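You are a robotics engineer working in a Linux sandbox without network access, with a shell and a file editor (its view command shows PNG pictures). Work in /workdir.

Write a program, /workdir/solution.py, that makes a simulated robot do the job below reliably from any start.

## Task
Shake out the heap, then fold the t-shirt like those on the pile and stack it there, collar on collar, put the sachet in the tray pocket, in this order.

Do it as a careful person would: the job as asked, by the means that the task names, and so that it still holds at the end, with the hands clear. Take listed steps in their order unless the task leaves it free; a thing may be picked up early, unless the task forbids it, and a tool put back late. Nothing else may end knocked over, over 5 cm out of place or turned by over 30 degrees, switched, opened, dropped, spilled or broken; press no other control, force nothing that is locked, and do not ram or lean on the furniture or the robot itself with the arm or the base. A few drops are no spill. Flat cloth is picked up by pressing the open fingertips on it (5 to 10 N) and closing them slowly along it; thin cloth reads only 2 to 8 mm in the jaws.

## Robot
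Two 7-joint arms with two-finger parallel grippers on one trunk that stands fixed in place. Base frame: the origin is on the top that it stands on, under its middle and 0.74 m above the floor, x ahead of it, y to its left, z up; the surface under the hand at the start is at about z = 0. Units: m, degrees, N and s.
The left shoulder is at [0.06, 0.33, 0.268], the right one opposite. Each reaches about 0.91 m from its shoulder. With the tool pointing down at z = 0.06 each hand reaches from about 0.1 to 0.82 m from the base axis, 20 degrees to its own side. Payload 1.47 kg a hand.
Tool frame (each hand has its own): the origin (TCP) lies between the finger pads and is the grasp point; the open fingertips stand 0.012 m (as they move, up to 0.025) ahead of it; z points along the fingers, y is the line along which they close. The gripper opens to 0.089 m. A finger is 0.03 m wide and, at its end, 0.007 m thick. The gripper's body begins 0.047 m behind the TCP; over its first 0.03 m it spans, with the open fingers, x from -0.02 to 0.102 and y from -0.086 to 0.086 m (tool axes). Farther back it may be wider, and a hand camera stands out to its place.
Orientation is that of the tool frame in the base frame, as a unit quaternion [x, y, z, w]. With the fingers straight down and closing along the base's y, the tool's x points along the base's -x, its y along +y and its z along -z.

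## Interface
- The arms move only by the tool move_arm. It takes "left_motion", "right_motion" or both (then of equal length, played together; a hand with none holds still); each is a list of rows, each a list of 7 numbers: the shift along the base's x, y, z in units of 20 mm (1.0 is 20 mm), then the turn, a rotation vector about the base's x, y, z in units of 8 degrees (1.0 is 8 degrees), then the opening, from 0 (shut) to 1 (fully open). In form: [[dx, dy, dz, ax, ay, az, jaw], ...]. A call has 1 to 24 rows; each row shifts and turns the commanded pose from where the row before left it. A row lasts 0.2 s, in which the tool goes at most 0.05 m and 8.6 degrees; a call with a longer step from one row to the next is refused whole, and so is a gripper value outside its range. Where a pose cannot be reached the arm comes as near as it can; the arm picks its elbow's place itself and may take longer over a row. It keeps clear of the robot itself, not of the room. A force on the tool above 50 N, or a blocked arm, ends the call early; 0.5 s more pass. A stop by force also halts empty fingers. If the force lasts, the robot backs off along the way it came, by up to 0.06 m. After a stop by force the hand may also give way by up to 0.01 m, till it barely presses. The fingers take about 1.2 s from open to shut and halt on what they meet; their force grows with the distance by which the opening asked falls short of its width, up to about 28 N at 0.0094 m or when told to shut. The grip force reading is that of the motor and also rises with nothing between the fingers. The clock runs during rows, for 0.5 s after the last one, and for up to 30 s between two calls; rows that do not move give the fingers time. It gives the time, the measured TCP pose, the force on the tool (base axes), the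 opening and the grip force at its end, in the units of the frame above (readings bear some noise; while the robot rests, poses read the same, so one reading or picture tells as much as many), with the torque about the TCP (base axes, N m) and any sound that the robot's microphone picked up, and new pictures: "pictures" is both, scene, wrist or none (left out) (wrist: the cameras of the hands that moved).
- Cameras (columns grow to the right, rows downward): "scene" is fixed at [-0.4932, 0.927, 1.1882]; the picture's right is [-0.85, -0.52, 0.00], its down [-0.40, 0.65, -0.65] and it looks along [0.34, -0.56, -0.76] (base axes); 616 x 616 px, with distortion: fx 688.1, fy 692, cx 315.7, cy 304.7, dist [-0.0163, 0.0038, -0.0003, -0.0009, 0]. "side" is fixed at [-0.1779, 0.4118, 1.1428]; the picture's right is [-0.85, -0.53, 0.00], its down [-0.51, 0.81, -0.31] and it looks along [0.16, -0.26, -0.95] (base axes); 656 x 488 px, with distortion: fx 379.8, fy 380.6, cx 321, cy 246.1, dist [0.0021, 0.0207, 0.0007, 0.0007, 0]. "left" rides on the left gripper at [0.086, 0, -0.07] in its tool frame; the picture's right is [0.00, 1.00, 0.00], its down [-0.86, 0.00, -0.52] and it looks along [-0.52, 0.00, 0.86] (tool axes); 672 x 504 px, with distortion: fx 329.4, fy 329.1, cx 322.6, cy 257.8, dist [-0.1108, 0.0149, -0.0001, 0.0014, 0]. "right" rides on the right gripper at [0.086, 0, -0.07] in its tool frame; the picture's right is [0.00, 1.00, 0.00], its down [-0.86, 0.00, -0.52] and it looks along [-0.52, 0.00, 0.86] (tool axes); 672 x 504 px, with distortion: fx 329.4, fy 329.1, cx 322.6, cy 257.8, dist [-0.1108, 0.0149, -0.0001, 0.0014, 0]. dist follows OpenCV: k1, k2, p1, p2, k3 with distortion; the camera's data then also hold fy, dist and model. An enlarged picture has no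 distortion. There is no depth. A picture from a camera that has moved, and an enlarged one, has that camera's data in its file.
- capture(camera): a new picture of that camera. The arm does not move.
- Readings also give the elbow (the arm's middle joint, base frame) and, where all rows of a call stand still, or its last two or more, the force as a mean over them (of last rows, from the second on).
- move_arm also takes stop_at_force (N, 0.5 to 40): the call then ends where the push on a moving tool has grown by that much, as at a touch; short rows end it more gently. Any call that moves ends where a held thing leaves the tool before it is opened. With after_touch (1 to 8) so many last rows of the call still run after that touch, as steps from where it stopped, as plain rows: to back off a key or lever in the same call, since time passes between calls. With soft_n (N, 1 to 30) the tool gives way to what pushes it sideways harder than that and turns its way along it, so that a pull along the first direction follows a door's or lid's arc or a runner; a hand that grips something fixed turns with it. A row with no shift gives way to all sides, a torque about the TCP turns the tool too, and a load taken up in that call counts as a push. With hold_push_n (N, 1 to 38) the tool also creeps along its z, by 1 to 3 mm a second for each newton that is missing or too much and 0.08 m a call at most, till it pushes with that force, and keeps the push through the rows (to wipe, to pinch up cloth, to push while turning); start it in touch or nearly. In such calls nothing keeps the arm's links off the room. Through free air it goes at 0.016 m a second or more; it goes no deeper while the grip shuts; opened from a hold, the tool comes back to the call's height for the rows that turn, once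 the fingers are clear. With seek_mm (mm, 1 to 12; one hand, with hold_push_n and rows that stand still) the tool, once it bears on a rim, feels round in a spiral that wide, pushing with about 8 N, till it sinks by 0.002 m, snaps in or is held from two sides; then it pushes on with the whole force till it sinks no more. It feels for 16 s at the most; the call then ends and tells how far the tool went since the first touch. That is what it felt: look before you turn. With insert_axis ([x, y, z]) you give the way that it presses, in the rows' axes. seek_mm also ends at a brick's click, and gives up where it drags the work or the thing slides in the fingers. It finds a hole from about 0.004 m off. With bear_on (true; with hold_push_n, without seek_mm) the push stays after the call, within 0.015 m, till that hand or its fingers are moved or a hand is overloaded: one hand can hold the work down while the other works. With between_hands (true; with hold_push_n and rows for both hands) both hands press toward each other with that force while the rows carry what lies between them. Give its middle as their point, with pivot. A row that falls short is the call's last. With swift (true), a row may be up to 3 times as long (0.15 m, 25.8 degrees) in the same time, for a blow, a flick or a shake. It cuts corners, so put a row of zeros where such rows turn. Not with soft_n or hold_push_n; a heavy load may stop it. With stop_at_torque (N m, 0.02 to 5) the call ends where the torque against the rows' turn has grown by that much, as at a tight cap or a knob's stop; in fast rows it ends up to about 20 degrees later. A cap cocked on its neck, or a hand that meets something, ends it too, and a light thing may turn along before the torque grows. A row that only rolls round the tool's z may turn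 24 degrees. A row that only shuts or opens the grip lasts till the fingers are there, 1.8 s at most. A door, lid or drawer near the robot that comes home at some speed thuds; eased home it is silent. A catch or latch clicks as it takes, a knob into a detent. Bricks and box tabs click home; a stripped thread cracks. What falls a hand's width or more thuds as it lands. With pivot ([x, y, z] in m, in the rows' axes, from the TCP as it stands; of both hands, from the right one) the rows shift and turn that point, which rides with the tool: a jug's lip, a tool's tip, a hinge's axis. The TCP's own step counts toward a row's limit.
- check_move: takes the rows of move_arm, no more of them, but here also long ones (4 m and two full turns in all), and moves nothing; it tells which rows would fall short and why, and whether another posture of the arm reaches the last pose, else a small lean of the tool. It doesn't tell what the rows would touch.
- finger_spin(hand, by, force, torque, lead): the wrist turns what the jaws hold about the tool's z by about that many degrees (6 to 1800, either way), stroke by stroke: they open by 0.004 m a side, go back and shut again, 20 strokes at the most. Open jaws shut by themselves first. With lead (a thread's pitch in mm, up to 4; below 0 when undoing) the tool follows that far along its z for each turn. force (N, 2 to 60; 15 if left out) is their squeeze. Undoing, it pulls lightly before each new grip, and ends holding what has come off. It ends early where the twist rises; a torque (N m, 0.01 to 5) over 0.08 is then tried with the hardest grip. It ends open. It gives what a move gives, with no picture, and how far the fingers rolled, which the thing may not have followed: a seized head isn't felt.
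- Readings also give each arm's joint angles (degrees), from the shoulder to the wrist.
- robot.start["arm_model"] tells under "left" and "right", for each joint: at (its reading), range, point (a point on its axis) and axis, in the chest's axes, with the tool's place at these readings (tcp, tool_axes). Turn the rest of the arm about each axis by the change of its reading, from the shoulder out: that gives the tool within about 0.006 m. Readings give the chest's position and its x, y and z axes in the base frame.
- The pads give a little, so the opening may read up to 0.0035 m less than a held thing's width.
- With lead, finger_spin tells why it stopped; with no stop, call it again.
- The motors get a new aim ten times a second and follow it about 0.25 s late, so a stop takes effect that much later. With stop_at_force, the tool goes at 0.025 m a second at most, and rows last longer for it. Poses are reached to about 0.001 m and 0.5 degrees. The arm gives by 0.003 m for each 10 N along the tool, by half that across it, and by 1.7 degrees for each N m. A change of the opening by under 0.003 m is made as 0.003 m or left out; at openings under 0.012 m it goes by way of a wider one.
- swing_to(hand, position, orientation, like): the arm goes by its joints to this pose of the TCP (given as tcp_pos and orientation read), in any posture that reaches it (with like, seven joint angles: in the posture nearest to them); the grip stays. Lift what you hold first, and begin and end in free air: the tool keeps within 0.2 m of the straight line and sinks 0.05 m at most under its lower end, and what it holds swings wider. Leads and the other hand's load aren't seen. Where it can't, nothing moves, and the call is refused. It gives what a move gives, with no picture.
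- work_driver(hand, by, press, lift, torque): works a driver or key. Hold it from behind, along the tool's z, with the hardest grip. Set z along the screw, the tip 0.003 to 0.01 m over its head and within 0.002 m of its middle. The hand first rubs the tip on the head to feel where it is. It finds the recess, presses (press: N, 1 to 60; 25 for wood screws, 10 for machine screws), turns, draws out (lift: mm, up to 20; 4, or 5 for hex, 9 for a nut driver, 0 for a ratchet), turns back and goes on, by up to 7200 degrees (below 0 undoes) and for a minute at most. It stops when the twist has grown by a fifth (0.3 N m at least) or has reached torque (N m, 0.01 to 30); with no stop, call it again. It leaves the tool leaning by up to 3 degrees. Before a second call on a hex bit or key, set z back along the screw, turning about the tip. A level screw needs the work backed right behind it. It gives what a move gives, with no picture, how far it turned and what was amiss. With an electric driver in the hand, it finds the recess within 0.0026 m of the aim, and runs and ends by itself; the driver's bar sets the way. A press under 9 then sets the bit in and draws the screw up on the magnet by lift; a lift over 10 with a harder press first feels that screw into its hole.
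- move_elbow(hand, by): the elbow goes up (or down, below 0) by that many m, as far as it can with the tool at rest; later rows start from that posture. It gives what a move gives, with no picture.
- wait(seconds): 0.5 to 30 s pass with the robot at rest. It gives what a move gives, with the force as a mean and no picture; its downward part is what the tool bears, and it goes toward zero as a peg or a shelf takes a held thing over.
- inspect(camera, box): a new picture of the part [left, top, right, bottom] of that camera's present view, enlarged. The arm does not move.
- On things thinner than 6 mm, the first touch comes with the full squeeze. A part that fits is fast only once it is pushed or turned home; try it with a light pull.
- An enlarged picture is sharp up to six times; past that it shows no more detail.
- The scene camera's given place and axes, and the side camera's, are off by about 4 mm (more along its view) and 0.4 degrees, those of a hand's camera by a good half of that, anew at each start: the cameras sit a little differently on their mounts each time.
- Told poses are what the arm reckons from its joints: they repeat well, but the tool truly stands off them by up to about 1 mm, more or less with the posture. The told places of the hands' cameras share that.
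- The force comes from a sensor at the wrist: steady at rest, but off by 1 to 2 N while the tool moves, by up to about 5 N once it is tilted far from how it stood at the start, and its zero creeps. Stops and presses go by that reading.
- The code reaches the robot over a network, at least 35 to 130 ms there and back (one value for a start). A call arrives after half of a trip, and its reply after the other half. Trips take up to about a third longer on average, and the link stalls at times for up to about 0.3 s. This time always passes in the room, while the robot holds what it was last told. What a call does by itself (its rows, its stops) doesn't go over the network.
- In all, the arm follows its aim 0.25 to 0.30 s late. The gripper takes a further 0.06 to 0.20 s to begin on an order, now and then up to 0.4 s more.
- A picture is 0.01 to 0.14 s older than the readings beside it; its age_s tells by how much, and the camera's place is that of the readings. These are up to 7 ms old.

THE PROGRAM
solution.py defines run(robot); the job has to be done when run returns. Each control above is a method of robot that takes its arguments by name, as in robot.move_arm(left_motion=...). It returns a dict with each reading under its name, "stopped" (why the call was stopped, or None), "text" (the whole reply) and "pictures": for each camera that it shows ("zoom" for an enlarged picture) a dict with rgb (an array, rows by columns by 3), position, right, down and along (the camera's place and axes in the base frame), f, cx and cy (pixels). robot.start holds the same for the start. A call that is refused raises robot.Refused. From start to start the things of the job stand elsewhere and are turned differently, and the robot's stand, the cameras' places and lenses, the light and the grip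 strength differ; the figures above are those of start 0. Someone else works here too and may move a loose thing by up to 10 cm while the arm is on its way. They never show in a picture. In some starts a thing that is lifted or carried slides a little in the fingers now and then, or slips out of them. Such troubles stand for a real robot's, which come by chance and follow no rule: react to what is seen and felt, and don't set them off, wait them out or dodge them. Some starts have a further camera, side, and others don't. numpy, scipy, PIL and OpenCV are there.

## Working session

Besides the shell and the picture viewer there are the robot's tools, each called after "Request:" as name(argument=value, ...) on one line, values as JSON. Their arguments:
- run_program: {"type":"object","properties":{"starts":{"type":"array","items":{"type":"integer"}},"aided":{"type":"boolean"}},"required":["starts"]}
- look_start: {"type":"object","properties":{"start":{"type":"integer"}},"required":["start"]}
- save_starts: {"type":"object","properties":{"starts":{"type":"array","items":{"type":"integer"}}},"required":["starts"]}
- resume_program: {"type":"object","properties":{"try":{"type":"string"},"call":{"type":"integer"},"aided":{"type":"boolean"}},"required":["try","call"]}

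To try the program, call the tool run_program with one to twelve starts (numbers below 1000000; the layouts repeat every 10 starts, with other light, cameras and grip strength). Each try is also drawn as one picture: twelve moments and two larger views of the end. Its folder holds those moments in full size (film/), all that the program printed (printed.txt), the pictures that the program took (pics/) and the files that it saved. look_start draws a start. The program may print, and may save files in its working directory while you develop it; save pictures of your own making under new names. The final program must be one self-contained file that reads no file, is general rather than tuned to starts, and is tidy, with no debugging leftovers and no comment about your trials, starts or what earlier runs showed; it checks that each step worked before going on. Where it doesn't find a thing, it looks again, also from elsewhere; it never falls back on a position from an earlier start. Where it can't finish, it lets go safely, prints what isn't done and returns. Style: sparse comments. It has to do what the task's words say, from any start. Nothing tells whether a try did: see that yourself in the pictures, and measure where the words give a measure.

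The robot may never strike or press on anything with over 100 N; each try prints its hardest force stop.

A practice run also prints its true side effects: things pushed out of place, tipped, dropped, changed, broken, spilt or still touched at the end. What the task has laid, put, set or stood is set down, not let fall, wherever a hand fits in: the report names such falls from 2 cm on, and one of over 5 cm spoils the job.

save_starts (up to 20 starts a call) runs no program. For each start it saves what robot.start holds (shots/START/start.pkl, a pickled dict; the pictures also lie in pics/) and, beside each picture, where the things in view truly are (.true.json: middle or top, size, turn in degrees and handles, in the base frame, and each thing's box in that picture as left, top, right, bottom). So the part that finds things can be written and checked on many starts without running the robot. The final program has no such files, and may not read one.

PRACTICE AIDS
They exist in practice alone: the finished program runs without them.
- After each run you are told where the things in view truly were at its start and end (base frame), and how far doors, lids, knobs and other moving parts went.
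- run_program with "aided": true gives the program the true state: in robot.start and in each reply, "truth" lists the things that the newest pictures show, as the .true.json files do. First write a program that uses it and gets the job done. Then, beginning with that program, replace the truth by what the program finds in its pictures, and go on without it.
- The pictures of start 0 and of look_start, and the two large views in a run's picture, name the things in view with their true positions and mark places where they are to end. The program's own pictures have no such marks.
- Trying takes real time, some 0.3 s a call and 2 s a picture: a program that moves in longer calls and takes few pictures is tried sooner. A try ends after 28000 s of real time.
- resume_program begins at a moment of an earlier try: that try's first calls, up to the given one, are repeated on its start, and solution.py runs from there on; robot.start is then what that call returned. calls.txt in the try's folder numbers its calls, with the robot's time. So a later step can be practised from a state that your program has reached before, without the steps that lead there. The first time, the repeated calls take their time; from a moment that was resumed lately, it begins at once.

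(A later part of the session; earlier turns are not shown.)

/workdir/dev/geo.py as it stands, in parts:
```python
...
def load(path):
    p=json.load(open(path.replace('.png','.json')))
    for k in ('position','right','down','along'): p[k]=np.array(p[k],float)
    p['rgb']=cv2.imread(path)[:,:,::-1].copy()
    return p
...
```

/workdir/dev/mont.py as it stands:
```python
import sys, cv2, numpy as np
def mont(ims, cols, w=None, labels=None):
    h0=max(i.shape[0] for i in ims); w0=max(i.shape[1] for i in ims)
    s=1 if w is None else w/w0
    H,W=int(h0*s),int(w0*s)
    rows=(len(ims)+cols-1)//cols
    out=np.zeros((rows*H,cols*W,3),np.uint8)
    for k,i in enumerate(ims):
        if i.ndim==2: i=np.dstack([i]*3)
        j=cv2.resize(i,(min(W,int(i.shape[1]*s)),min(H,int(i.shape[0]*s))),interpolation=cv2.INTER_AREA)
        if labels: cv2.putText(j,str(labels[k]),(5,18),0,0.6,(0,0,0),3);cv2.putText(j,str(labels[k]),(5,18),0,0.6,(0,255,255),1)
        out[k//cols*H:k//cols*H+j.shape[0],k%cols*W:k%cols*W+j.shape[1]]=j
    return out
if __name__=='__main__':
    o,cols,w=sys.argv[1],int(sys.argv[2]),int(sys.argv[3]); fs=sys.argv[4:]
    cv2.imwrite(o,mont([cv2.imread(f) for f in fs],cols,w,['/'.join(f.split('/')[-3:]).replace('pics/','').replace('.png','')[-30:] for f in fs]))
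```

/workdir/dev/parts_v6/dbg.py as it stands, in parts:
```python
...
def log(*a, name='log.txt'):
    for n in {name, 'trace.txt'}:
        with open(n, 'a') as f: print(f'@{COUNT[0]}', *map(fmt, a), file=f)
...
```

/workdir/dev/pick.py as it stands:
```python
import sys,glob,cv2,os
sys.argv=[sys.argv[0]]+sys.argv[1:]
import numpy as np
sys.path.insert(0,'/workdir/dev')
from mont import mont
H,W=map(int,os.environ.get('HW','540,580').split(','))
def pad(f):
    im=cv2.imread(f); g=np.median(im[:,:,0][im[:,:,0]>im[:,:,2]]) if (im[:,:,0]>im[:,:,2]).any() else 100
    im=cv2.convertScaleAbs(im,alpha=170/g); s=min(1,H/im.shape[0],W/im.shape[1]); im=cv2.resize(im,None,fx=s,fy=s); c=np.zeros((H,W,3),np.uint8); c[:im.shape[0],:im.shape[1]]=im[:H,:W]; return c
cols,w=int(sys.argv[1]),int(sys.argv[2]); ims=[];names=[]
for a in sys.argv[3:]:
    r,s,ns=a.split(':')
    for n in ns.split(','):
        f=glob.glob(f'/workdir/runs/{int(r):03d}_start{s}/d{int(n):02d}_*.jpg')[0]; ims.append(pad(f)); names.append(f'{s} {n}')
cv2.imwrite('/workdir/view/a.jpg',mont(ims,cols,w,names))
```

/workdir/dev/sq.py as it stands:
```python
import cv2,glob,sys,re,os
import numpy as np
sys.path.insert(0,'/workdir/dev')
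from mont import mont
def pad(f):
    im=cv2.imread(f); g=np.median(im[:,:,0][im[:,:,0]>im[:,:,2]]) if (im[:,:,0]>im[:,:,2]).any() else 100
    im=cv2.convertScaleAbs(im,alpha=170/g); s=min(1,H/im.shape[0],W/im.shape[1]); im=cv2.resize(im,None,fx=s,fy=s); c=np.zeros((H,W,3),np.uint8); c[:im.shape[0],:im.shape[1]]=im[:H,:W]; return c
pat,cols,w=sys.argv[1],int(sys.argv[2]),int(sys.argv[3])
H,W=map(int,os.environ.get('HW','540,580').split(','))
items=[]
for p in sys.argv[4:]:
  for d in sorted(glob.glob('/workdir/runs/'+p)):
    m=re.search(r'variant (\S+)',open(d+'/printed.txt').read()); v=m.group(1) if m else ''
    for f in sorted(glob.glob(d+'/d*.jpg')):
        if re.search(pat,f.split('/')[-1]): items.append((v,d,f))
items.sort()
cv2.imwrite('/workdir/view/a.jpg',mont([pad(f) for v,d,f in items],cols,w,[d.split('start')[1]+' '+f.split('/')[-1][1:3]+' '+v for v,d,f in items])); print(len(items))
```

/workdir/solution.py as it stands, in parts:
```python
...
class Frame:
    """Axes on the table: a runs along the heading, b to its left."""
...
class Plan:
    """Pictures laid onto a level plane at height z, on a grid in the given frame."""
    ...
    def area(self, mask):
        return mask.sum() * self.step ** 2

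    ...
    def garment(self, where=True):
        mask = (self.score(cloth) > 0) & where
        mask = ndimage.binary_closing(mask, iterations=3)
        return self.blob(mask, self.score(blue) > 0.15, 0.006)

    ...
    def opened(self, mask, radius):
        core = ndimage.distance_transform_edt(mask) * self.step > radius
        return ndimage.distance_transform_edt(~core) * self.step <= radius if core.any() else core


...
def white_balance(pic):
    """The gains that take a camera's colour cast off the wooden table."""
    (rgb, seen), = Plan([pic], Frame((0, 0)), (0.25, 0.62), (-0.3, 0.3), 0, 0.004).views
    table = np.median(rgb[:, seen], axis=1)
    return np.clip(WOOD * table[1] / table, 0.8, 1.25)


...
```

Request:
run_program(starts=[93,102,86,90,91,92,82,94,95,97,98,99])

```text
start 93: the program ran to its end; ended at 57 s after 29 calls; force stops 0; side effects: none; picture: runs/040_start93/film.png
truly, at the start (base frame, m): blue t-shirt middle [0.326, -0.269, 0.028], its own corners (two of the hem, then the upper outer ends) [[0.264, -0.249, 0.002], [0.289, -0.337, 0.002], [0.318, -0.366, 0.001], [0.286, -0.185, 0.001]], the middle of its top edge [0.425, -0.294, 0.002], 20% lying open; sachet middle [0.097, -0.112, 0.011], turned -103.0 degrees; tray pocket top [-0.013, 0.545, 0.008], turned 100.0 degrees
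truly, at the end (base frame, m): blue t-shirt middle [0.471, 0.034, 0.006], its own corners (two of the hem, then the upper outer ends) [[0.282, 0.191, 0.002], [0.297, -0.128, 0.008], [0.544, -0.199, 0.01], [0.538, 0.239, 0.001]], the middle of its top edge [0.436, 0.018, 0.002], 67% lying open; sachet middle [0.097, -0.112, 0.011], turned -103.0 degrees; tray pocket top [-0.013, 0.545, 0.008], turned 100.0 degrees; crank wheel middle [0.434, 0.2, 0.775], turned -90.0 degrees; lid board middle [0.519, 0.135, 0.746], turned -90.0 degrees; churn lid middle [0.584, 0.135, 0.771], turned -90.0 degrees
variant B7

start 102: the program ran to its end; ended at 61 s after 29 calls; force stops 0; side effects: none; picture: runs/040_start102/film.png
truly, at the start (base frame, m): blue t-shirt middle [0.322, -0.241, 0.028], its own corners (two of the hem, then the upper outer ends) [[0.263, -0.212, 0.002], [0.276, -0.303, 0.002], [0.301, -0.335, 0.001], [0.293, -0.152, 0.001]], the middle of its top edge [0.417, -0.279, 0.002], 20% lying open; sachet middle [0.063, -0.142, 0.011], turned -123.0 degrees; tray pocket top [0.008, 0.574, 0.008], turned 88.0 degrees
truly, at the end (base frame, m): blue t-shirt middle [0.472, 0.034, 0.006], its own corners (two of the hem, then the upper outer ends) [[0.28, 0.193, 0.002], [0.296, -0.109, 0.004], [0.572, -0.203, 0.007], [0.523, 0.234, 0.001]], the middle of its top edge [0.449, 0.009, 0.005], 67% lying open; sachet middle [0.063, -0.142, 0.011], turned -123.0 degrees; tray pocket top [0.008, 0.574, 0.008], turned 88.0 degrees
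variant B15

start 86: the program ran to its end; ended at 58 s after 29 calls; force stops 0; side effects: none; picture: runs/040_start86/film.png
truly, at the start (base frame, m): blue t-shirt middle [0.345, -0.198, 0.028], its own corners (two of the hem, then the upper outer ends) [[0.281, -0.183, 0.002], [0.314, -0.269, 0.002], [0.345, -0.295, 0.001], [0.297, -0.118, 0.001]], the middle of its top edge [0.446, -0.214, 0.002], 20% lying open; sachet middle [0.092, -0.159, 0.011], turned -86.0 degrees; tray pocket top [0.019, 0.575, 0.008], turned 88.0 degrees
truly, at the end (base frame, m): blue t-shirt middle [0.474, 0.03, 0.006], its own corners (two of the hem, then the upper outer ends) [[0.284, 0.189, 0.002], [0.3, -0.131, 0.002], [0.557, -0.199, 0.019], [0.534, 0.234, 0.001]], the middle of its top edge [0.447, 0.01, 0.006], 67% lying open; sachet middle [0.092, -0.159, 0.011], turned -86.0 degrees; tray pocket top [0.019, 0.575, 0.008], turned 88.0 degrees; crank wheel middle [0.434, 0.2, 0.775], turned -90.0 degrees; lid board middle [0.519, 0.135, 0.746], turned -90.0 degrees
variant B3

start 90: the program ran to its end; ended at 71 s after 30 calls; force stops 0; side effects: none; picture: runs/040_start90/film.png
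truly, at the start (base frame, m): blue t-shirt middle [0.323, -0.261, 0.028], its own corners (two of the hem, then the upper outer ends) [[0.26, -0.244, 0.002], [0.29, -0.331, 0.002], [0.32, -0.357, 0.001], [0.278, -0.179, 0.001]], the middle of its top edge [0.423, -0.28, 0.002], 20% lying open; sachet middle [0.075, -0.155, 0.011], turned -110.0 degrees; tray pocket top [0.001, 0.541, 0.008], turned 92.0 degrees
truly, at the end (base frame, m): blue t-shirt middle [0.482, 0.033, 0.008], its own corners (two of the hem, then the upper outer ends) [[0.375, 0.034, 0.002], [0.286, -0.098, 0.009], [0.546, -0.196, 0.009], [0.556, 0.221, 0.025]], the middle of its top edge [0.446, 0.03, 0.002], 55% lying open; sachet middle [0.075, -0.155, 0.011], turned -110.0 degrees; tray pocket top [0.001, 0.541, 0.008], turned 92.0 degrees
variant A0

start 91: the program ran to its end; ended at 68 s after 30 calls; force stops 0; side effects: none; picture: runs/040_start91/film.png
truly, at the start (base frame, m): blue t-shirt middle [0.325, -0.181, 0.028], its own corners (two of the hem, then the upper outer ends) [[0.259, -0.176, 0.002], [0.305, -0.256, 0.002], [0.34, -0.276, 0.001], [0.265, -0.109, 0.001]], the middle of its top edge [0.426, -0.181, 0.002], 21% lying open; sachet middle [0.081, -0.141, 0.011], turned -115.0 degrees; tray pocket top [-0.014, 0.533, 0.008], turned 95.0 degrees
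truly, at the end (base frame, m): blue t-shirt middle [0.512, 0.054, 0.014], its own corners (two of the hem, then the upper outer ends) [[0.365, 0.155, 0.01], [0.365, 0.064, 0.009], [0.549, -0.129, 0.015], [0.592, 0.153, 0.001]], the middle of its top edge [0.484, -0.029, 0.025], 41% lying open; sachet middle [0.081, -0.141, 0.011], turned -115.0 degrees; tray pocket top [-0.014, 0.533, 0.008], turned 95.0 degrees
variant A10

start 92: the program ran to its end; ended at 77 s after 30 calls; force stops 0; side effects: none; picture: runs/040_start92/film.png
truly, at the start (base frame, m): blue t-shirt middle [0.322, -0.241, 0.028], its own corners (two of the hem, then the upper outer ends) [[0.263, -0.213, 0.002], [0.276, -0.303, 0.002], [0.301, -0.336, 0.001], [0.293, -0.152, 0.001]], the middle of its top edge [0.417, -0.279, 0.002], 20% lying open; sachet middle [0.063, -0.142, 0.011], turned -123.0 degrees; tray pocket top [0.008, 0.574, 0.008], turned 88.0 degrees
truly, at the end (base frame, m): blue t-shirt middle [0.475, 0.031, 0.008], its own corners (two of the hem, then the upper outer ends) [[0.364, 0.14, 0.001], [0.284, -0.107, 0.007], [0.553, -0.201, 0.008], [0.538, 0.178, 0.018]], the middle of its top edge [0.439, 0.016, 0.002], 59% lying open; sachet middle [0.063, -0.142, 0.011], turned -123.0 degrees; tray pocket top [0.008, 0.574, 0.008], turned 88.0 degrees; crank wheel middle [0.434, 0.2, 0.775], turned -90.0 degrees; lid board middle [0.519, 0.135, 0.746], turned -90.0 degrees
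variant A-5

start 82: the program ran to its end; ended at 70 s after 30 calls; force stops 0; side effects: none; picture: runs/040_start82/film.png
truly, at the start (base frame, m): blue t-shirt middle [0.322, -0.241, 0.028], its own corners (two of the hem, then the upper outer ends) [[0.263, -0.212, 0.002], [0.276, -0.303, 0.002], [0.301, -0.335, 0.001], [0.293, -0.152, 0.001]], the middle of its top edge [0.417, -0.279, 0.002], 20% lying open; sachet middle [0.063, -0.142, 0.011], turned -123.0 degrees; tray pocket top [0.008, 0.574, 0.008], turned 88.0 degrees
truly, at the end (base frame, m): blue t-shirt middle [0.49, 0.021, 0.009], its own corners (two of the hem, then the upper outer ends) [[0.367, 0.032, 0.002], [0.297, -0.112, 0.009], [0.556, -0.213, 0.001], [0.559, 0.21, 0.02]], the middle of its top edge [0.459, 0.019, 0.002], 54% lying open; sachet middle [0.063, -0.142, 0.011], turned -123.0 degrees; tray pocket top [0.008, 0.574, 0.008], turned 88.0 degrees; crank wheel middle [0.434, 0.2, 0.775], turned -90.0 degrees; lid board middle [0.519, 0.135, 0.746], turned -90.0 degrees
variant A5

start 94: the program ran to its end; ended at 61 s after 29 calls; force stops 0; side effects: none; picture: runs/040_start94/film.png
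truly, at the start (base frame, m): blue t-shirt middle [0.336, -0.162, 0.028], its own corners (two of the hem, then the upper outer ends) [[0.272, -0.146, 0.002], [0.304, -0.233, 0.002], [0.335, -0.259, 0.001], [0.289, -0.081, 0.001]], the middle of its top edge [0.436, -0.179, 0.002], 20% lying open; sachet middle [0.11, -0.163, 0.011], turned -64.0 degrees; tray pocket top [-0.014, 0.571, 0.008], turned 93.0 degrees; crank wheel middle [0.434, 0.2, 0.775], turned -90.0 degrees
truly, at the end (base frame, m): blue t-shirt middle [0.467, 0.028, 0.007], its own corners (two of the hem, then the upper outer ends) [[0.285, 0.188, 0.002], [0.301, -0.112, 0.002], [0.535, -0.219, 0.006], [0.524, 0.234, 0.001]], the middle of its top edge [0.43, 0.01, 0.002], 66% lying open; sachet middle [0.11, -0.163, 0.011], turned -64.0 degrees; tray pocket top [-0.014, 0.571, 0.008], turned 93.0 degrees; crank wheel middle [0.434, 0.2, 0.775], turned -90.0 degrees; lid board middle [0.519, 0.135, 0.746], turned -90.0 degrees
variant B7

start 95: the program ran to its end; ended at 58 s after 29 calls; force stops 0; side effects: none; picture: runs/040_start95/film.png
truly, at the start (base frame, m): blue t-shirt middle [0.339, -0.179, 0.028], its own corners (two of the hem, then the upper outer ends) [[0.278, -0.157, 0.002], [0.3, -0.246, 0.002], [0.329, -0.275, 0.001], [0.301, -0.094, 0.001]], the middle of its top edge [0.437, -0.206, 0.002], 20% lying open; sachet middle [0.072, -0.156, 0.011], turned -75.0 degrees; tray pocket top [0.022, 0.523, 0.008], turned 106.0 degrees
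truly, at the end (base frame, m): blue t-shirt middle [0.476, 0.032, 0.008], its own corners (two of the hem, then the upper outer ends) [[0.289, 0.196, 0.002], [0.298, -0.125, 0.002], [0.548, -0.193, 0.015], [0.565, 0.237, 0.001]], the middle of its top edge [0.465, 0.013, 0.002], 68% lying open; sachet middle [0.072, -0.156, 0.011], turned -75.0 degrees; tray pocket top [0.022, 0.523, 0.008], turned 106.0 degrees
variant B11

start 97: the program ran to its end; ended at 69 s after 30 calls; force stops 0; side effects: none; picture: runs/040_start97/film.png
truly, at the start (base frame, m): blue t-shirt middle [0.342, -0.175, 0.028], its own corners (two of the hem, then the upper outer ends) [[0.281, -0.15, 0.002], [0.3, -0.24, 0.002], [0.327, -0.27, 0.001], [0.307, -0.088, 0.001]], the middle of its top edge [0.438, -0.206, 0.002], 21% lying open; sachet middle [0.076, -0.141, 0.011], turned -95.0 degrees; tray pocket top [-0.006, 0.576, 0.008], turned 88.0 degrees; lid board middle [0.519, 0.135, 0.746], turned -90.0 degrees
truly, at the end (base frame, m): blue t-shirt middle [0.472, 0.014, 0.007], its own corners (two of the hem, then the upper outer ends) [[0.348, 0.147, 0.001], [0.276, -0.109, 0.006], [0.497, -0.237, 0.001], [0.543, 0.207, 0.012]], the middle of its top edge [0.434, 0.009, 0.002], 62% lying open; sachet middle [0.076, -0.141, 0.011], turned -95.0 degrees; tray pocket top [-0.006, 0.576, 0.008], turned 88.0 degrees; lid board middle [0.519, 0.135, 0.746], turned -90.0 degrees
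variant A0

start 98: the program ran to its end; ended at 73 s after 30 calls; force stops 0; side effects: none; picture: runs/040_start98/film.png
truly, at the start (base frame, m): blue t-shirt middle [0.353, -0.16, 0.028], its own corners (two of the hem, then the upper outer ends) [[0.288, -0.159, 0.002], [0.338, -0.236, 0.002], [0.374, -0.255, 0.001], [0.29, -0.092, 0.001]], the middle of its top edge [0.455, -0.155, 0.002], 20% lying open; sachet middle [0.163, -0.142, 0.011], turned -110.0 degrees; tray pocket top [0.025, 0.549, 0.008], turned 88.0 degrees; crank wheel middle [0.484, 0.2, 0.775], turned -90.0 degrees; lid board middle [0.569, 0.135, 0.746], turned -90.0 degrees
truly, at the end (base frame, m): blue t-shirt middle [0.505, 0.041, 0.008], its own corners (two of the hem, then the upper outer ends) [[0.363, 0.192, 0.002], [0.313, -0.098, 0.009], [0.578, -0.196, 0.002], [0.585, 0.19, 0.027]], the middle of its top edge [0.468, 0.03, 0.002], 60% lying open; sachet middle [0.163, -0.142, 0.011], turned -110.0 degrees; tray pocket top [0.025, 0.549, 0.008], turned 88.0 degrees; crank wheel middle [0.484, 0.2, 0.775], turned -90.0 degrees; lid board middle [0.569, 0.135, 0.746], turned -90.0 degrees
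variant A5

start 99: the program ran to its end; ended at 57 s after 29 calls; force stops 0; side effects: none; picture: runs/040_start99/film.png
truly, at the start (base frame, m): blue t-shirt middle [0.36, -0.195, 0.028], its own corners (two of the hem, then the upper outer ends) [[0.295, -0.199, 0.002], [0.35, -0.272, 0.002], [0.388, -0.288, 0.001], [0.292, -0.131, 0.001]], the middle of its top edge [0.461, -0.183, 0.002], 20% lying open; sachet middle [0.069, -0.125, 0.011], turned -103.0 degrees; tray pocket top [-0.01, 0.545, 0.008], turned 99.0 degrees
truly, at the end (base frame, m): blue t-shirt middle [0.468, 0.037, 0.006], its own corners (two of the hem, then the upper outer ends) [[0.279, 0.192, 0.002], [0.295, -0.127, 0.003], [0.555, -0.193, 0.015], [0.531, 0.243, 0.001]], the middle of its top edge [0.44, 0.018, 0.003], 68% lying open; sachet middle [0.069, -0.125, 0.011], turned -103.0 degrees; tray pocket top [-0.01, 0.545, 0.008], turned 99.0 degrees; lid board middle [0.519, 0.135, 0.746], turned -90.0 degrees
variant B11
```

```bash
cd /workdir; for d in runs/040_*; do echo $d $(grep -h -e variant -e widths -e span -e pull $d/log.txt | cut -d' ' -f2-) $(tail -1 $d/log.txt | sed 's/corners.*}, face/face/' | cut -c1-120); done; cat > /tmp/q.py <<'E'
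import sys,glob,re; sys.path[:0]=['/workdir','/workdir/dev']
from solution import *
from geo import load
for d in sorted(glob.glob('/workdir/runs/040_*')):
    f=sorted(glob.glob(f'{d}/pics/01[4-9]_right.png'))[0]
    p=load(f); p['rgb']=p['rgb']*white_balance(load(d+'/pics/005_right.png'))
    plan=Plan([p],Frame((0,0)),(0.07,0.76),(-0.5,0.3),0.012); mask=plan.garment()
    body = plan.opened(mask, min(0.055, 0.85 * plan.step * ndimage.distance_transform_edt(mask).max()))
    reach = ndimage.distance_transform_edt(~body) * plan.step
    labels, count = ndimage.label(mask & (reach > 0.004))
    print(d[-4:],[(plan.xy[labels==k].mean(0).round(2).tolist(),round(float(reach[labels==k].max()),3)) for k in range(1,count+1) if plan.area(labels==k)>0.00025])
E
python /tmp/q.py
```

```text
runs/040_start102 variant B15 widths 0.002 0.006 pull 3 pull 3 span 0.430 @29 d03 spread [0.097, {frame: F([0.287 0.037] -180.0), face_up: True, score: 0.833}]
runs/040_start82 variant A5 widths 0.005 0.003 pull 3 pull 3 span 0.415 @30 d03 spread [0.077, None]
runs/040_start86 variant B3 widths 0.002 0.004 pull 3 pull 3 span 0.425 @29 d03 spread [0.094, {frame: F([0.292 0.027] -176.0), face_up: True, score: 0.850}]
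runs/040_start90 variant A0 widths 0.007 0.004 pull 3 pull 3 span 0.428 @30 d03 spread [0.078, None]
runs/040_start91 variant A10 widths 0.007 0.006 pull 3 pull 3 span 0.300 @30 d03 spread [0.059, None]
runs/040_start92 variant A-5 widths 0.004 0.006 pull 2 pull 2 span 0.435 @30 d03 spread [0.084, None]
runs/040_start93 variant B7 widths 0.003 0.004 pull 3 pull 3 span 0.426 @29 d03 spread [0.097, {frame: F([0.287 0.027] -176.0), face_up: True, score: 0.803}]
runs/040_start94 variant B7 widths 0.004 0.003 pull 2 pull 3 span 0.416 @29 d03 spread [0.097, {frame: F([0.287 0.022] -176.0), face_up: True, score: 0.745}]
runs/040_start95 variant B11 widths 0.003 0.004 pull 3 pull 3 span 0.430 @29 d03 spread [0.100, {frame: F([0.287 0.037] -180.0), face_up: True, score: 0.882}]
runs/040_start97 variant A0 widths 0.005 0.003 pull 3 pull 3 span 0.434 @30 d03 spread [0.091, None]
runs/040_start98 variant A5 widths 0.007 0.004 pull 3 pull 3 span 0.424 @30 d03 spread [0.088, {frame: F([0.327 0.062] 172.0), face_up: True, score: 0.725}]
runs/040_start99 variant B11 widths 0.003 0.003 pull 3 pull 3 span 0.423 @29 d03 spread [0.098, {frame: F([0.277 0.032] -176.0), face_up: True, score: 0.822}]
t102 [([0.23, -0.24], 0.016), ([0.26, -0.31], 0.017), ([0.26, -0.15], 0.023), ([0.31, -0.34], 0.024), ([0.41, -0.28], 0.043)]
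rt82 [([0.23, -0.23], 0.016), ([0.26, -0.3], 0.017), ([0.27, -0.14], 0.024), ([0.31, -0.33], 0.025), ([0.41, -0.28], 0.043)]
rt86 [([0.26, -0.21], 0.015), ([0.27, -0.12], 0.025), ([0.3, -0.28], 0.016), ([0.35, -0.29], 0.025), ([0.44, -0.22], 0.044)]
rt90 [([0.24, -0.27], 0.015), ([0.26, -0.18], 0.024), ([0.28, -0.34], 0.016), ([0.33, -0.36], 0.024), ([0.42, -0.28], 0.042)]
rt91 [([0.24, -0.11], 0.025), ([0.24, -0.21], 0.016), ([0.3, -0.27], 0.016), ([0.35, -0.27], 0.024), ([0.43, -0.18], 0.041)]
rt92 [([0.23, -0.24], 0.016), ([0.26, -0.31], 0.016), ([0.26, -0.15], 0.024), ([0.31, -0.34], 0.024), ([0.41, -0.28], 0.043)]
rt93 [([0.24, -0.28], 0.016), ([0.26, -0.19], 0.024), ([0.28, -0.35], 0.016), ([0.33, -0.37], 0.024), ([0.42, -0.3], 0.043)]
rt94 [([0.25, -0.18], 0.015), ([0.26, -0.08], 0.023), ([0.29, -0.24], 0.016), ([0.35, -0.26], 0.025), ([0.43, -0.18], 0.043)]
rt95 [([0.25, -0.18], 0.015), ([0.28, -0.09], 0.024), ([0.29, -0.25], 0.016), ([0.34, -0.27], 0.025), ([0.43, -0.21], 0.042)]
rt97 [([0.25, -0.17], 0.015), ([0.28, -0.08], 0.024), ([0.28, -0.24], 0.016), ([0.34, -0.27], 0.024), ([0.43, -0.21], 0.042)]
rt98 [([0.26, -0.1], 0.023), ([0.27, -0.2], 0.016), ([0.33, -0.25], 0.016), ([0.38, -0.26], 0.025), ([0.45, -0.16], 0.04)]
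rt99 [([0.27, -0.14], 0.025), ([0.28, -0.23], 0.015), ([0.34, -0.28], 0.016), ([0.39, -0.28], 0.026), ([0.45, -0.19], 0.041)]
```

```bash
cd /workdir; HW=500,560 python dev/sq.py 'ends|spread' 6 300 '039_start102' '039_start95'
```

```text
54
```

View /workdir/view/a.jpg

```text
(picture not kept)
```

```bash
cd /workdir; python dev/pick.py 3 500 39:97:20,21,22 39:101:4,5,6 39:94:4,5,6; grep -A32 '@224 smooth 1' runs/039_start97/trace.txt | cut -c1-150
```

```text
@224 smooth 1
@225 swing_to t=489.1 real=2.9
     l [0.2769, 0.1552, 0.1499] w=0.0889 g=0.0 F=[0.3, -0.7, 0.2] q=[38, -33, 1, 160, 1, 53, 40]
@226 swing_to t=491.3 real=2.1
     r [0.2842, -0.0741, 0.1499] w=0.0889 g=0.1 F=[0.3, -0.1, -0.2] q=[47, -19, 2, 150, 1, 49, 46]
@227 move_arm t=492.7 real=4.0
     l [0.2772, 0.1357, 0.0317] w=0.025 g=0.1 F=[-0.2, -1.1, -0.4] q=[38, -8, 4, 165, 1, 23, 43]
     r [0.2842, -0.0554, 0.032] w=0.0254 g=0.1 F=[0.5, -0.3, 0.3] q=[47, 3, 4, 153, 0, 25, 49]
@228 move_arm t=494.5 real=17.2
     r [0.285, -0.054, 0.027] w=0.0257 g=0.6 F=[-1.4, -2.1, 12.1] q=[47, 4, 4, 153, -1, 23, 49]
@229 move_arm t=500.2 real=77.4
     l [0.2709, 0.3014, 0.0286] w=0.0265 g=6.4 F=[0.0, -11.9, 2.0] q=[15, -25, -13, 180, -12, 24, 16]
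@230 move_arm t=501.7 real=15.1
     l [0.2706, 0.3034, 0.1597] w=0.0889 g=0.8 F=[-0.2, -0.3, 0.2] q=[16, -54, -8, 169, -8, 65, 16]
     r [0.2841, -0.0556, 0.1513] w=0.0877 g=0.0 F=[0.4, -0.4, 0.2] q=[46, -16, 5, 147, 2, 49, 47]
@230 smooth -1
@231 swing_to t=502.8 real=4.3
     r [0.2853, -0.1043, 0.1504] w=0.0889 g=0.0 F=[0.6, 0.1, -0.5] q=[43, -24, 2, 154, 1, 50, 42]
@232 swing_to t=504.3 real=2.0
     l [0.2782, 0.125, 0.1501] w=0.0889 g=0.0 F=[0.3, -0.6, 0.3] q=[43, -28, 0, 157, 0, 51, 46]
@233 move_arm t=505.8 real=4.6
     l [0.2791, 0.1057, 0.032] w=0.0246 g=0.1 F=[-0.1, -0.6, 1.2] q=[43, -4, 3, 161, 0, 23, 48]
     r [0.285, -0.0852, 0.0315] w=0.0254 g=0.1 F=[0.1, -0.6, 0.1] q=[43, -1, 4, 157, 1, 24, 45]
@234 move_arm t=507.6 real=14.8
     l [0.2794, 0.1046, 0.0283] w=0.0254 g=1.6 F=[-2.0, 0.4, 12.2] q=[43, -3, 3, 161, 0, 22, 49]
@235 move_arm t=512.6 real=37.7
     r [0.2911, -0.2531, 0.0261] w=0.025 g=0.0 F=[0.3, -0.1, -0.3] q=[26, -16, -10, 174, -7, 21, 20]
@236 move_arm t=514.0 real=6.8
     l [0.2777, 0.1064, 0.1551] w=0.0827 g=0.1 F=[0.3, -0.6, 0.2] q=[42, -26, 3, 154, 2, 52, 46]
     r [0.2907, -0.2533, 0.1597] w=0.0796 g=0.1 F=[0.3, -0.1, -0.5] q=[25, -44, -7, 165, -6, 60, 21]
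@237 swing_to t=515.4 real=1.7
     l [0.3021, 0.1596, 0.4156] w=0.0889 g=0.0 F=[-0.2, -0.5, 0.5] q=[51, -52, 1, 136, -23, 77, 53]
@238 swing_to t=517.9 real=2.6
```

View /workdir/view/a.jpg

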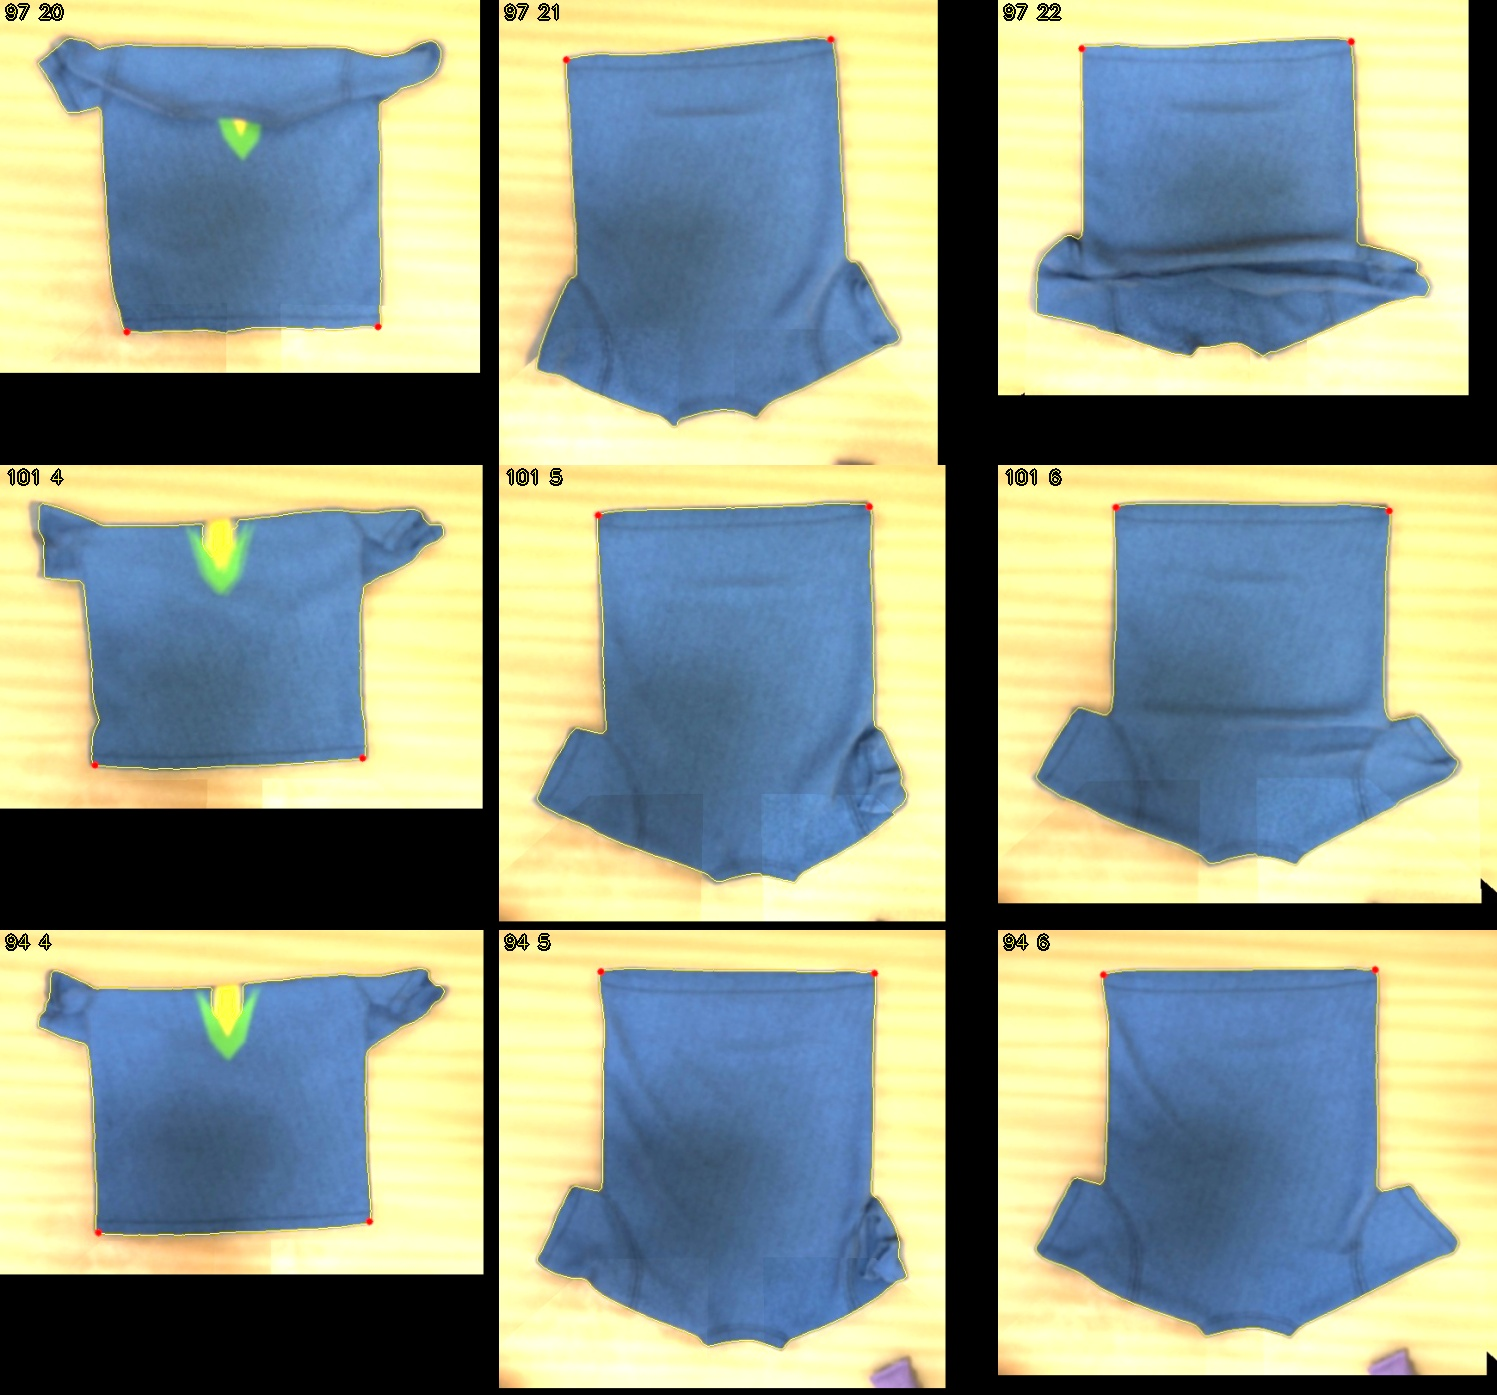

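```bash
cd /workdir; HW=480,460 python dev/pick.py 6 300 39:101:16,17,18,29,30,31 39:99:15,16,24,26,27,99 39:92:18,20 39:94:99 39:95:99 39:103:99 39:96:99
```

```text
(no output)
```

View /workdir/view/a.jpg

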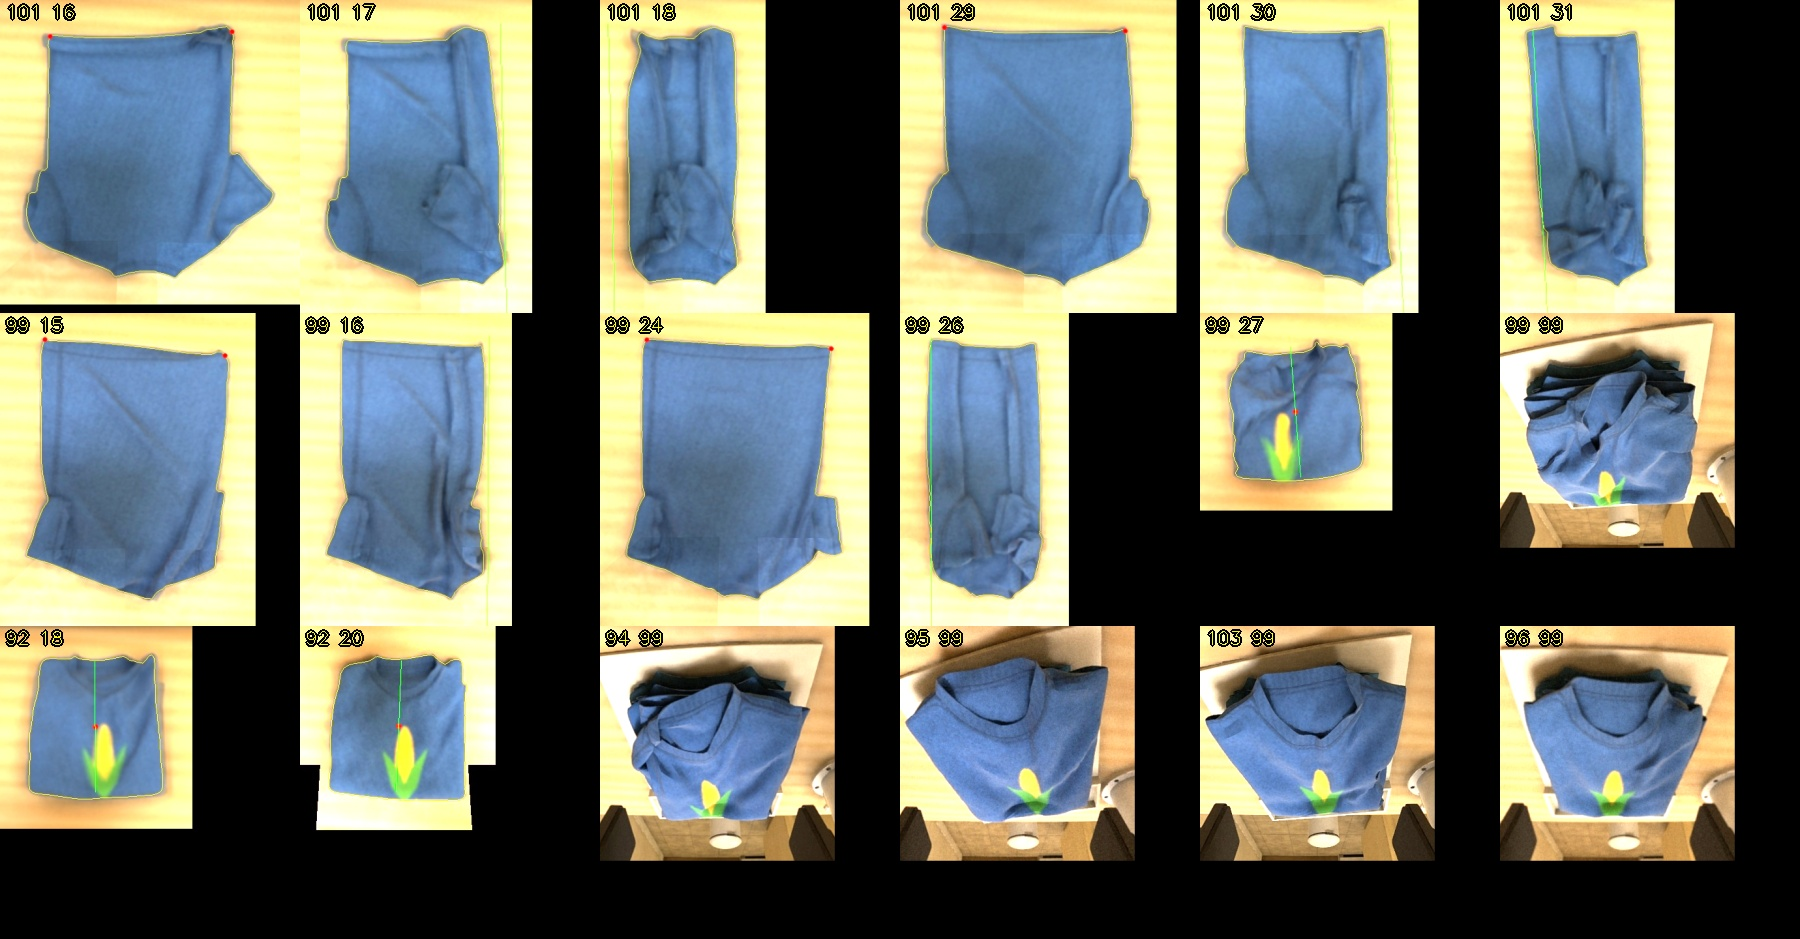

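```bash
cd /workdir; cat > /tmp/q.py <<'E'
import glob,re,collections
G=collections.defaultdict(list)
for d in sorted(glob.glob('/workdir/runs/03[7-9]_*')+glob.glob('/workdir/runs/029_*')):
    try: L=open(d+'/log.txt').read().splitlines()
    except: continue
    last=None; cur=None; n=0
    for l in L:
        m=re.search(r'd(\d+) spread .*F\(\[.*?\] (\S+)\).*face_up: (\w+)',l)
        if m: cur=(float(m[2]),m[3]); pic=m[1]
        if 'hem grips' in l and l.endswith('True'): last=('up' if cur[1]=='True' else 'down', 'near' if abs(cur[0])>135 else 'far' if abs(cur[0])<45 else 'side', 'first' if n==1 else '')
        if ' ends ' in l: last=('ends',); n+=1
        if 'smooth' in l: last=('wipe',)
        m=re.search(r'flat .*length: (\S+), lo: \[(.*?)\].*slope: (\S+), sleeves: \[(\S+), (\S+)\]',l)
        if m: G[last].append(f"{d[-11:].lstrip('/')}:{pic} L{m[1]} lo{min(map(float,m[2].split())):.2f} s{m[3]} {float(m[4]):.2f}/{float(m[5]):.2f}".replace('_start',':'))
for k,v in G.items():
    print(k,len(v))
    if k==('up','near','first'):
        import numpy as np
        s=[float(re.search(r' s(\S+)',x)[1]) for x in v]; print('  slopes',min(s),max(s)); continue
    for i in range(0,len(v),3): print('  ',' | '.join(v[i:i+3]))
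E
python /tmp/q.py
```

```text
Traceback (most recent call last):
  File "/tmp/q.py", line 10, in <module>
    if 'hem grips' in l and l.endswith('True'): last=('up' if cur[1]=='True' else 'down', 'near' if abs(cur[0])>135 else 'far' if abs(cur[0])<45 else 'side', 'first' if n==1 else '')
                                                              ~~~^^^
TypeError: 'NoneType' object is not subscriptable
```

```bash
cd /workdir; sed -i "s/if 'hem grips' in l and l.endswith('True'):/if cur and 'hem grips' in l and l.endswith('True'):/" /tmp/q.py; python /tmp/q.py
```

```text
('up', 'near', 'first') 15
  slopes 0.038 0.047
('wipe',) 28
   037:80:06 L0.424 lo0.88 s0.039 1.37/1.34 | 037:81:06 L0.430 lo0.86 s0.038 1.37/1.34 | 037:81:07 L0.430 lo0.86 s0.038 1.37/1.34
   037:82:06 L0.423 lo0.88 s0.045 1.37/1.38 | 037:82:07 L0.423 lo0.88 s0.045 1.36/1.38 | 037:82:22 L0.391 lo0.86 s0.050 0.99/1.38
   037:82:24 L0.402 lo0.85 s0.034 1.10/1.10 | 037:83:06 L0.427 lo0.88 s0.040 1.35/1.39 | 037:83:07 L0.428 lo0.88 s0.039 1.35/1.39
   037:84:06 L0.427 lo0.87 s0.036 1.36/1.36 | 037:85:06 L0.429 lo0.86 s0.036 1.39/1.35 | 037:87:06 L0.418 lo0.86 s0.040 1.38/1.35
   037:88:21 L0.401 lo0.84 s0.033 1.11/1.36 | 037:88:23 L0.400 lo0.87 s0.038 1.15/1.13 | 037:89:06 L0.429 lo0.88 s0.037 1.38/1.38
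   037:90:11 L0.423 lo0.87 s0.037 1.04/1.36 | 037:90:12 L0.422 lo0.87 s0.036 1.02/1.35 | 037:91:10 L0.396 lo0.84 s0.044 1.26/1.42
   037:91:12 L0.412 lo0.84 s0.034 0.99/1.34 | 037:91:13 L0.416 lo0.86 s0.032 1.05/1.35 | 037:91:15 L0.414 lo0.87 s0.036 1.04/1.32
   037:91:16 L0.414 lo0.87 s0.036 1.05/1.32 | 037:91:18 L0.411 lo0.88 s0.036 1.09/1.38 | 037:91:19 L0.403 lo0.87 s0.054 1.05/1.38
   39:101:06 L0.419 lo0.87 s0.042 1.39/1.32 | 039:94:06 L0.431 lo0.87 s0.039 1.35/1.35 | 039:96:06 L0.432 lo0.86 s0.038 1.36/1.34
   039:97:22 L0.363 lo0.88 s0.028 1.20/1.31
('up', 'side', '') 10
   037:82:21 L0.428 lo0.86 s0.042 0.97/0.97 | 037:88:20 L0.427 lo0.86 s0.036 1.13/1.19 | 037:90:09 L0.434 lo0.82 s0.038 1.01/1.14
   037:91:09 L0.428 lo0.85 s0.056 1.18/1.05 | 39:102:13 L0.423 lo0.87 s0.031 1.14/1.17 | 39:103:14 L0.437 lo0.86 s0.043 1.26/1.05
   039:92:15 L0.439 lo0.87 s0.058 1.12/1.11 | 039:94:17 L0.438 lo0.83 s0.071 0.94/1.25 | 039:95:19 L0.432 lo0.84 s0.039 1.22/1.02
   039:99:24 L0.431 lo0.81 s0.055 1.02/1.00
('down', 'far', '') 14
   037:82:23 L0.434 lo0.88 s0.036 1.06/1.04 | 037:82:25 L0.425 lo0.88 s0.039 1.14/1.08 | 037:88:22 L0.428 lo0.86 s0.036 1.09/1.22
   037:88:24 L0.419 lo0.88 s0.036 1.14/1.15 | 037:90:10 L0.433 lo0.85 s0.033 1.02/1.15 | 037:90:13 L0.433 lo0.86 s0.037 1.04/1.13
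   037:90:24 L0.416 lo0.82 s0.043 0.89/0.90 | 037:90:25 L0.415 lo0.83 s0.041 0.85/0.89 | 037:91:11 L0.420 lo0.86 s0.036 1.05/1.33
   037:91:14 L0.421 lo0.86 s0.033 1.04/1.29 | 037:91:17 L0.421 lo0.87 s0.033 1.05/1.15 | 39:101:16 L0.406 lo0.84 s0.047 1.11/1.21
   39:101:29 L0.432 lo0.88 s0.054 1.12/1.00 | 039:97:23 L0.430 lo0.89 s0.034 1.17/1.33
('down', 'side', '') 4
   037:90:23 L0.410 lo0.79 s0.045 0.92/0.87 | 39:101:28 L0.421 lo0.82 s0.043 0.97/0.92 | 039:92:29 L0.426 lo0.88 s0.032 1.23/1.17
   039:99:15 L0.423 lo0.82 s0.050 0.98/0.84
('ends',) 1
   39:101:15 L0.388 lo0.76 s0.101 1.33/1.03
('up', 'near', '') 1
   039:97:21 L0.443 lo0.87 s0.045 1.13/1.20
```

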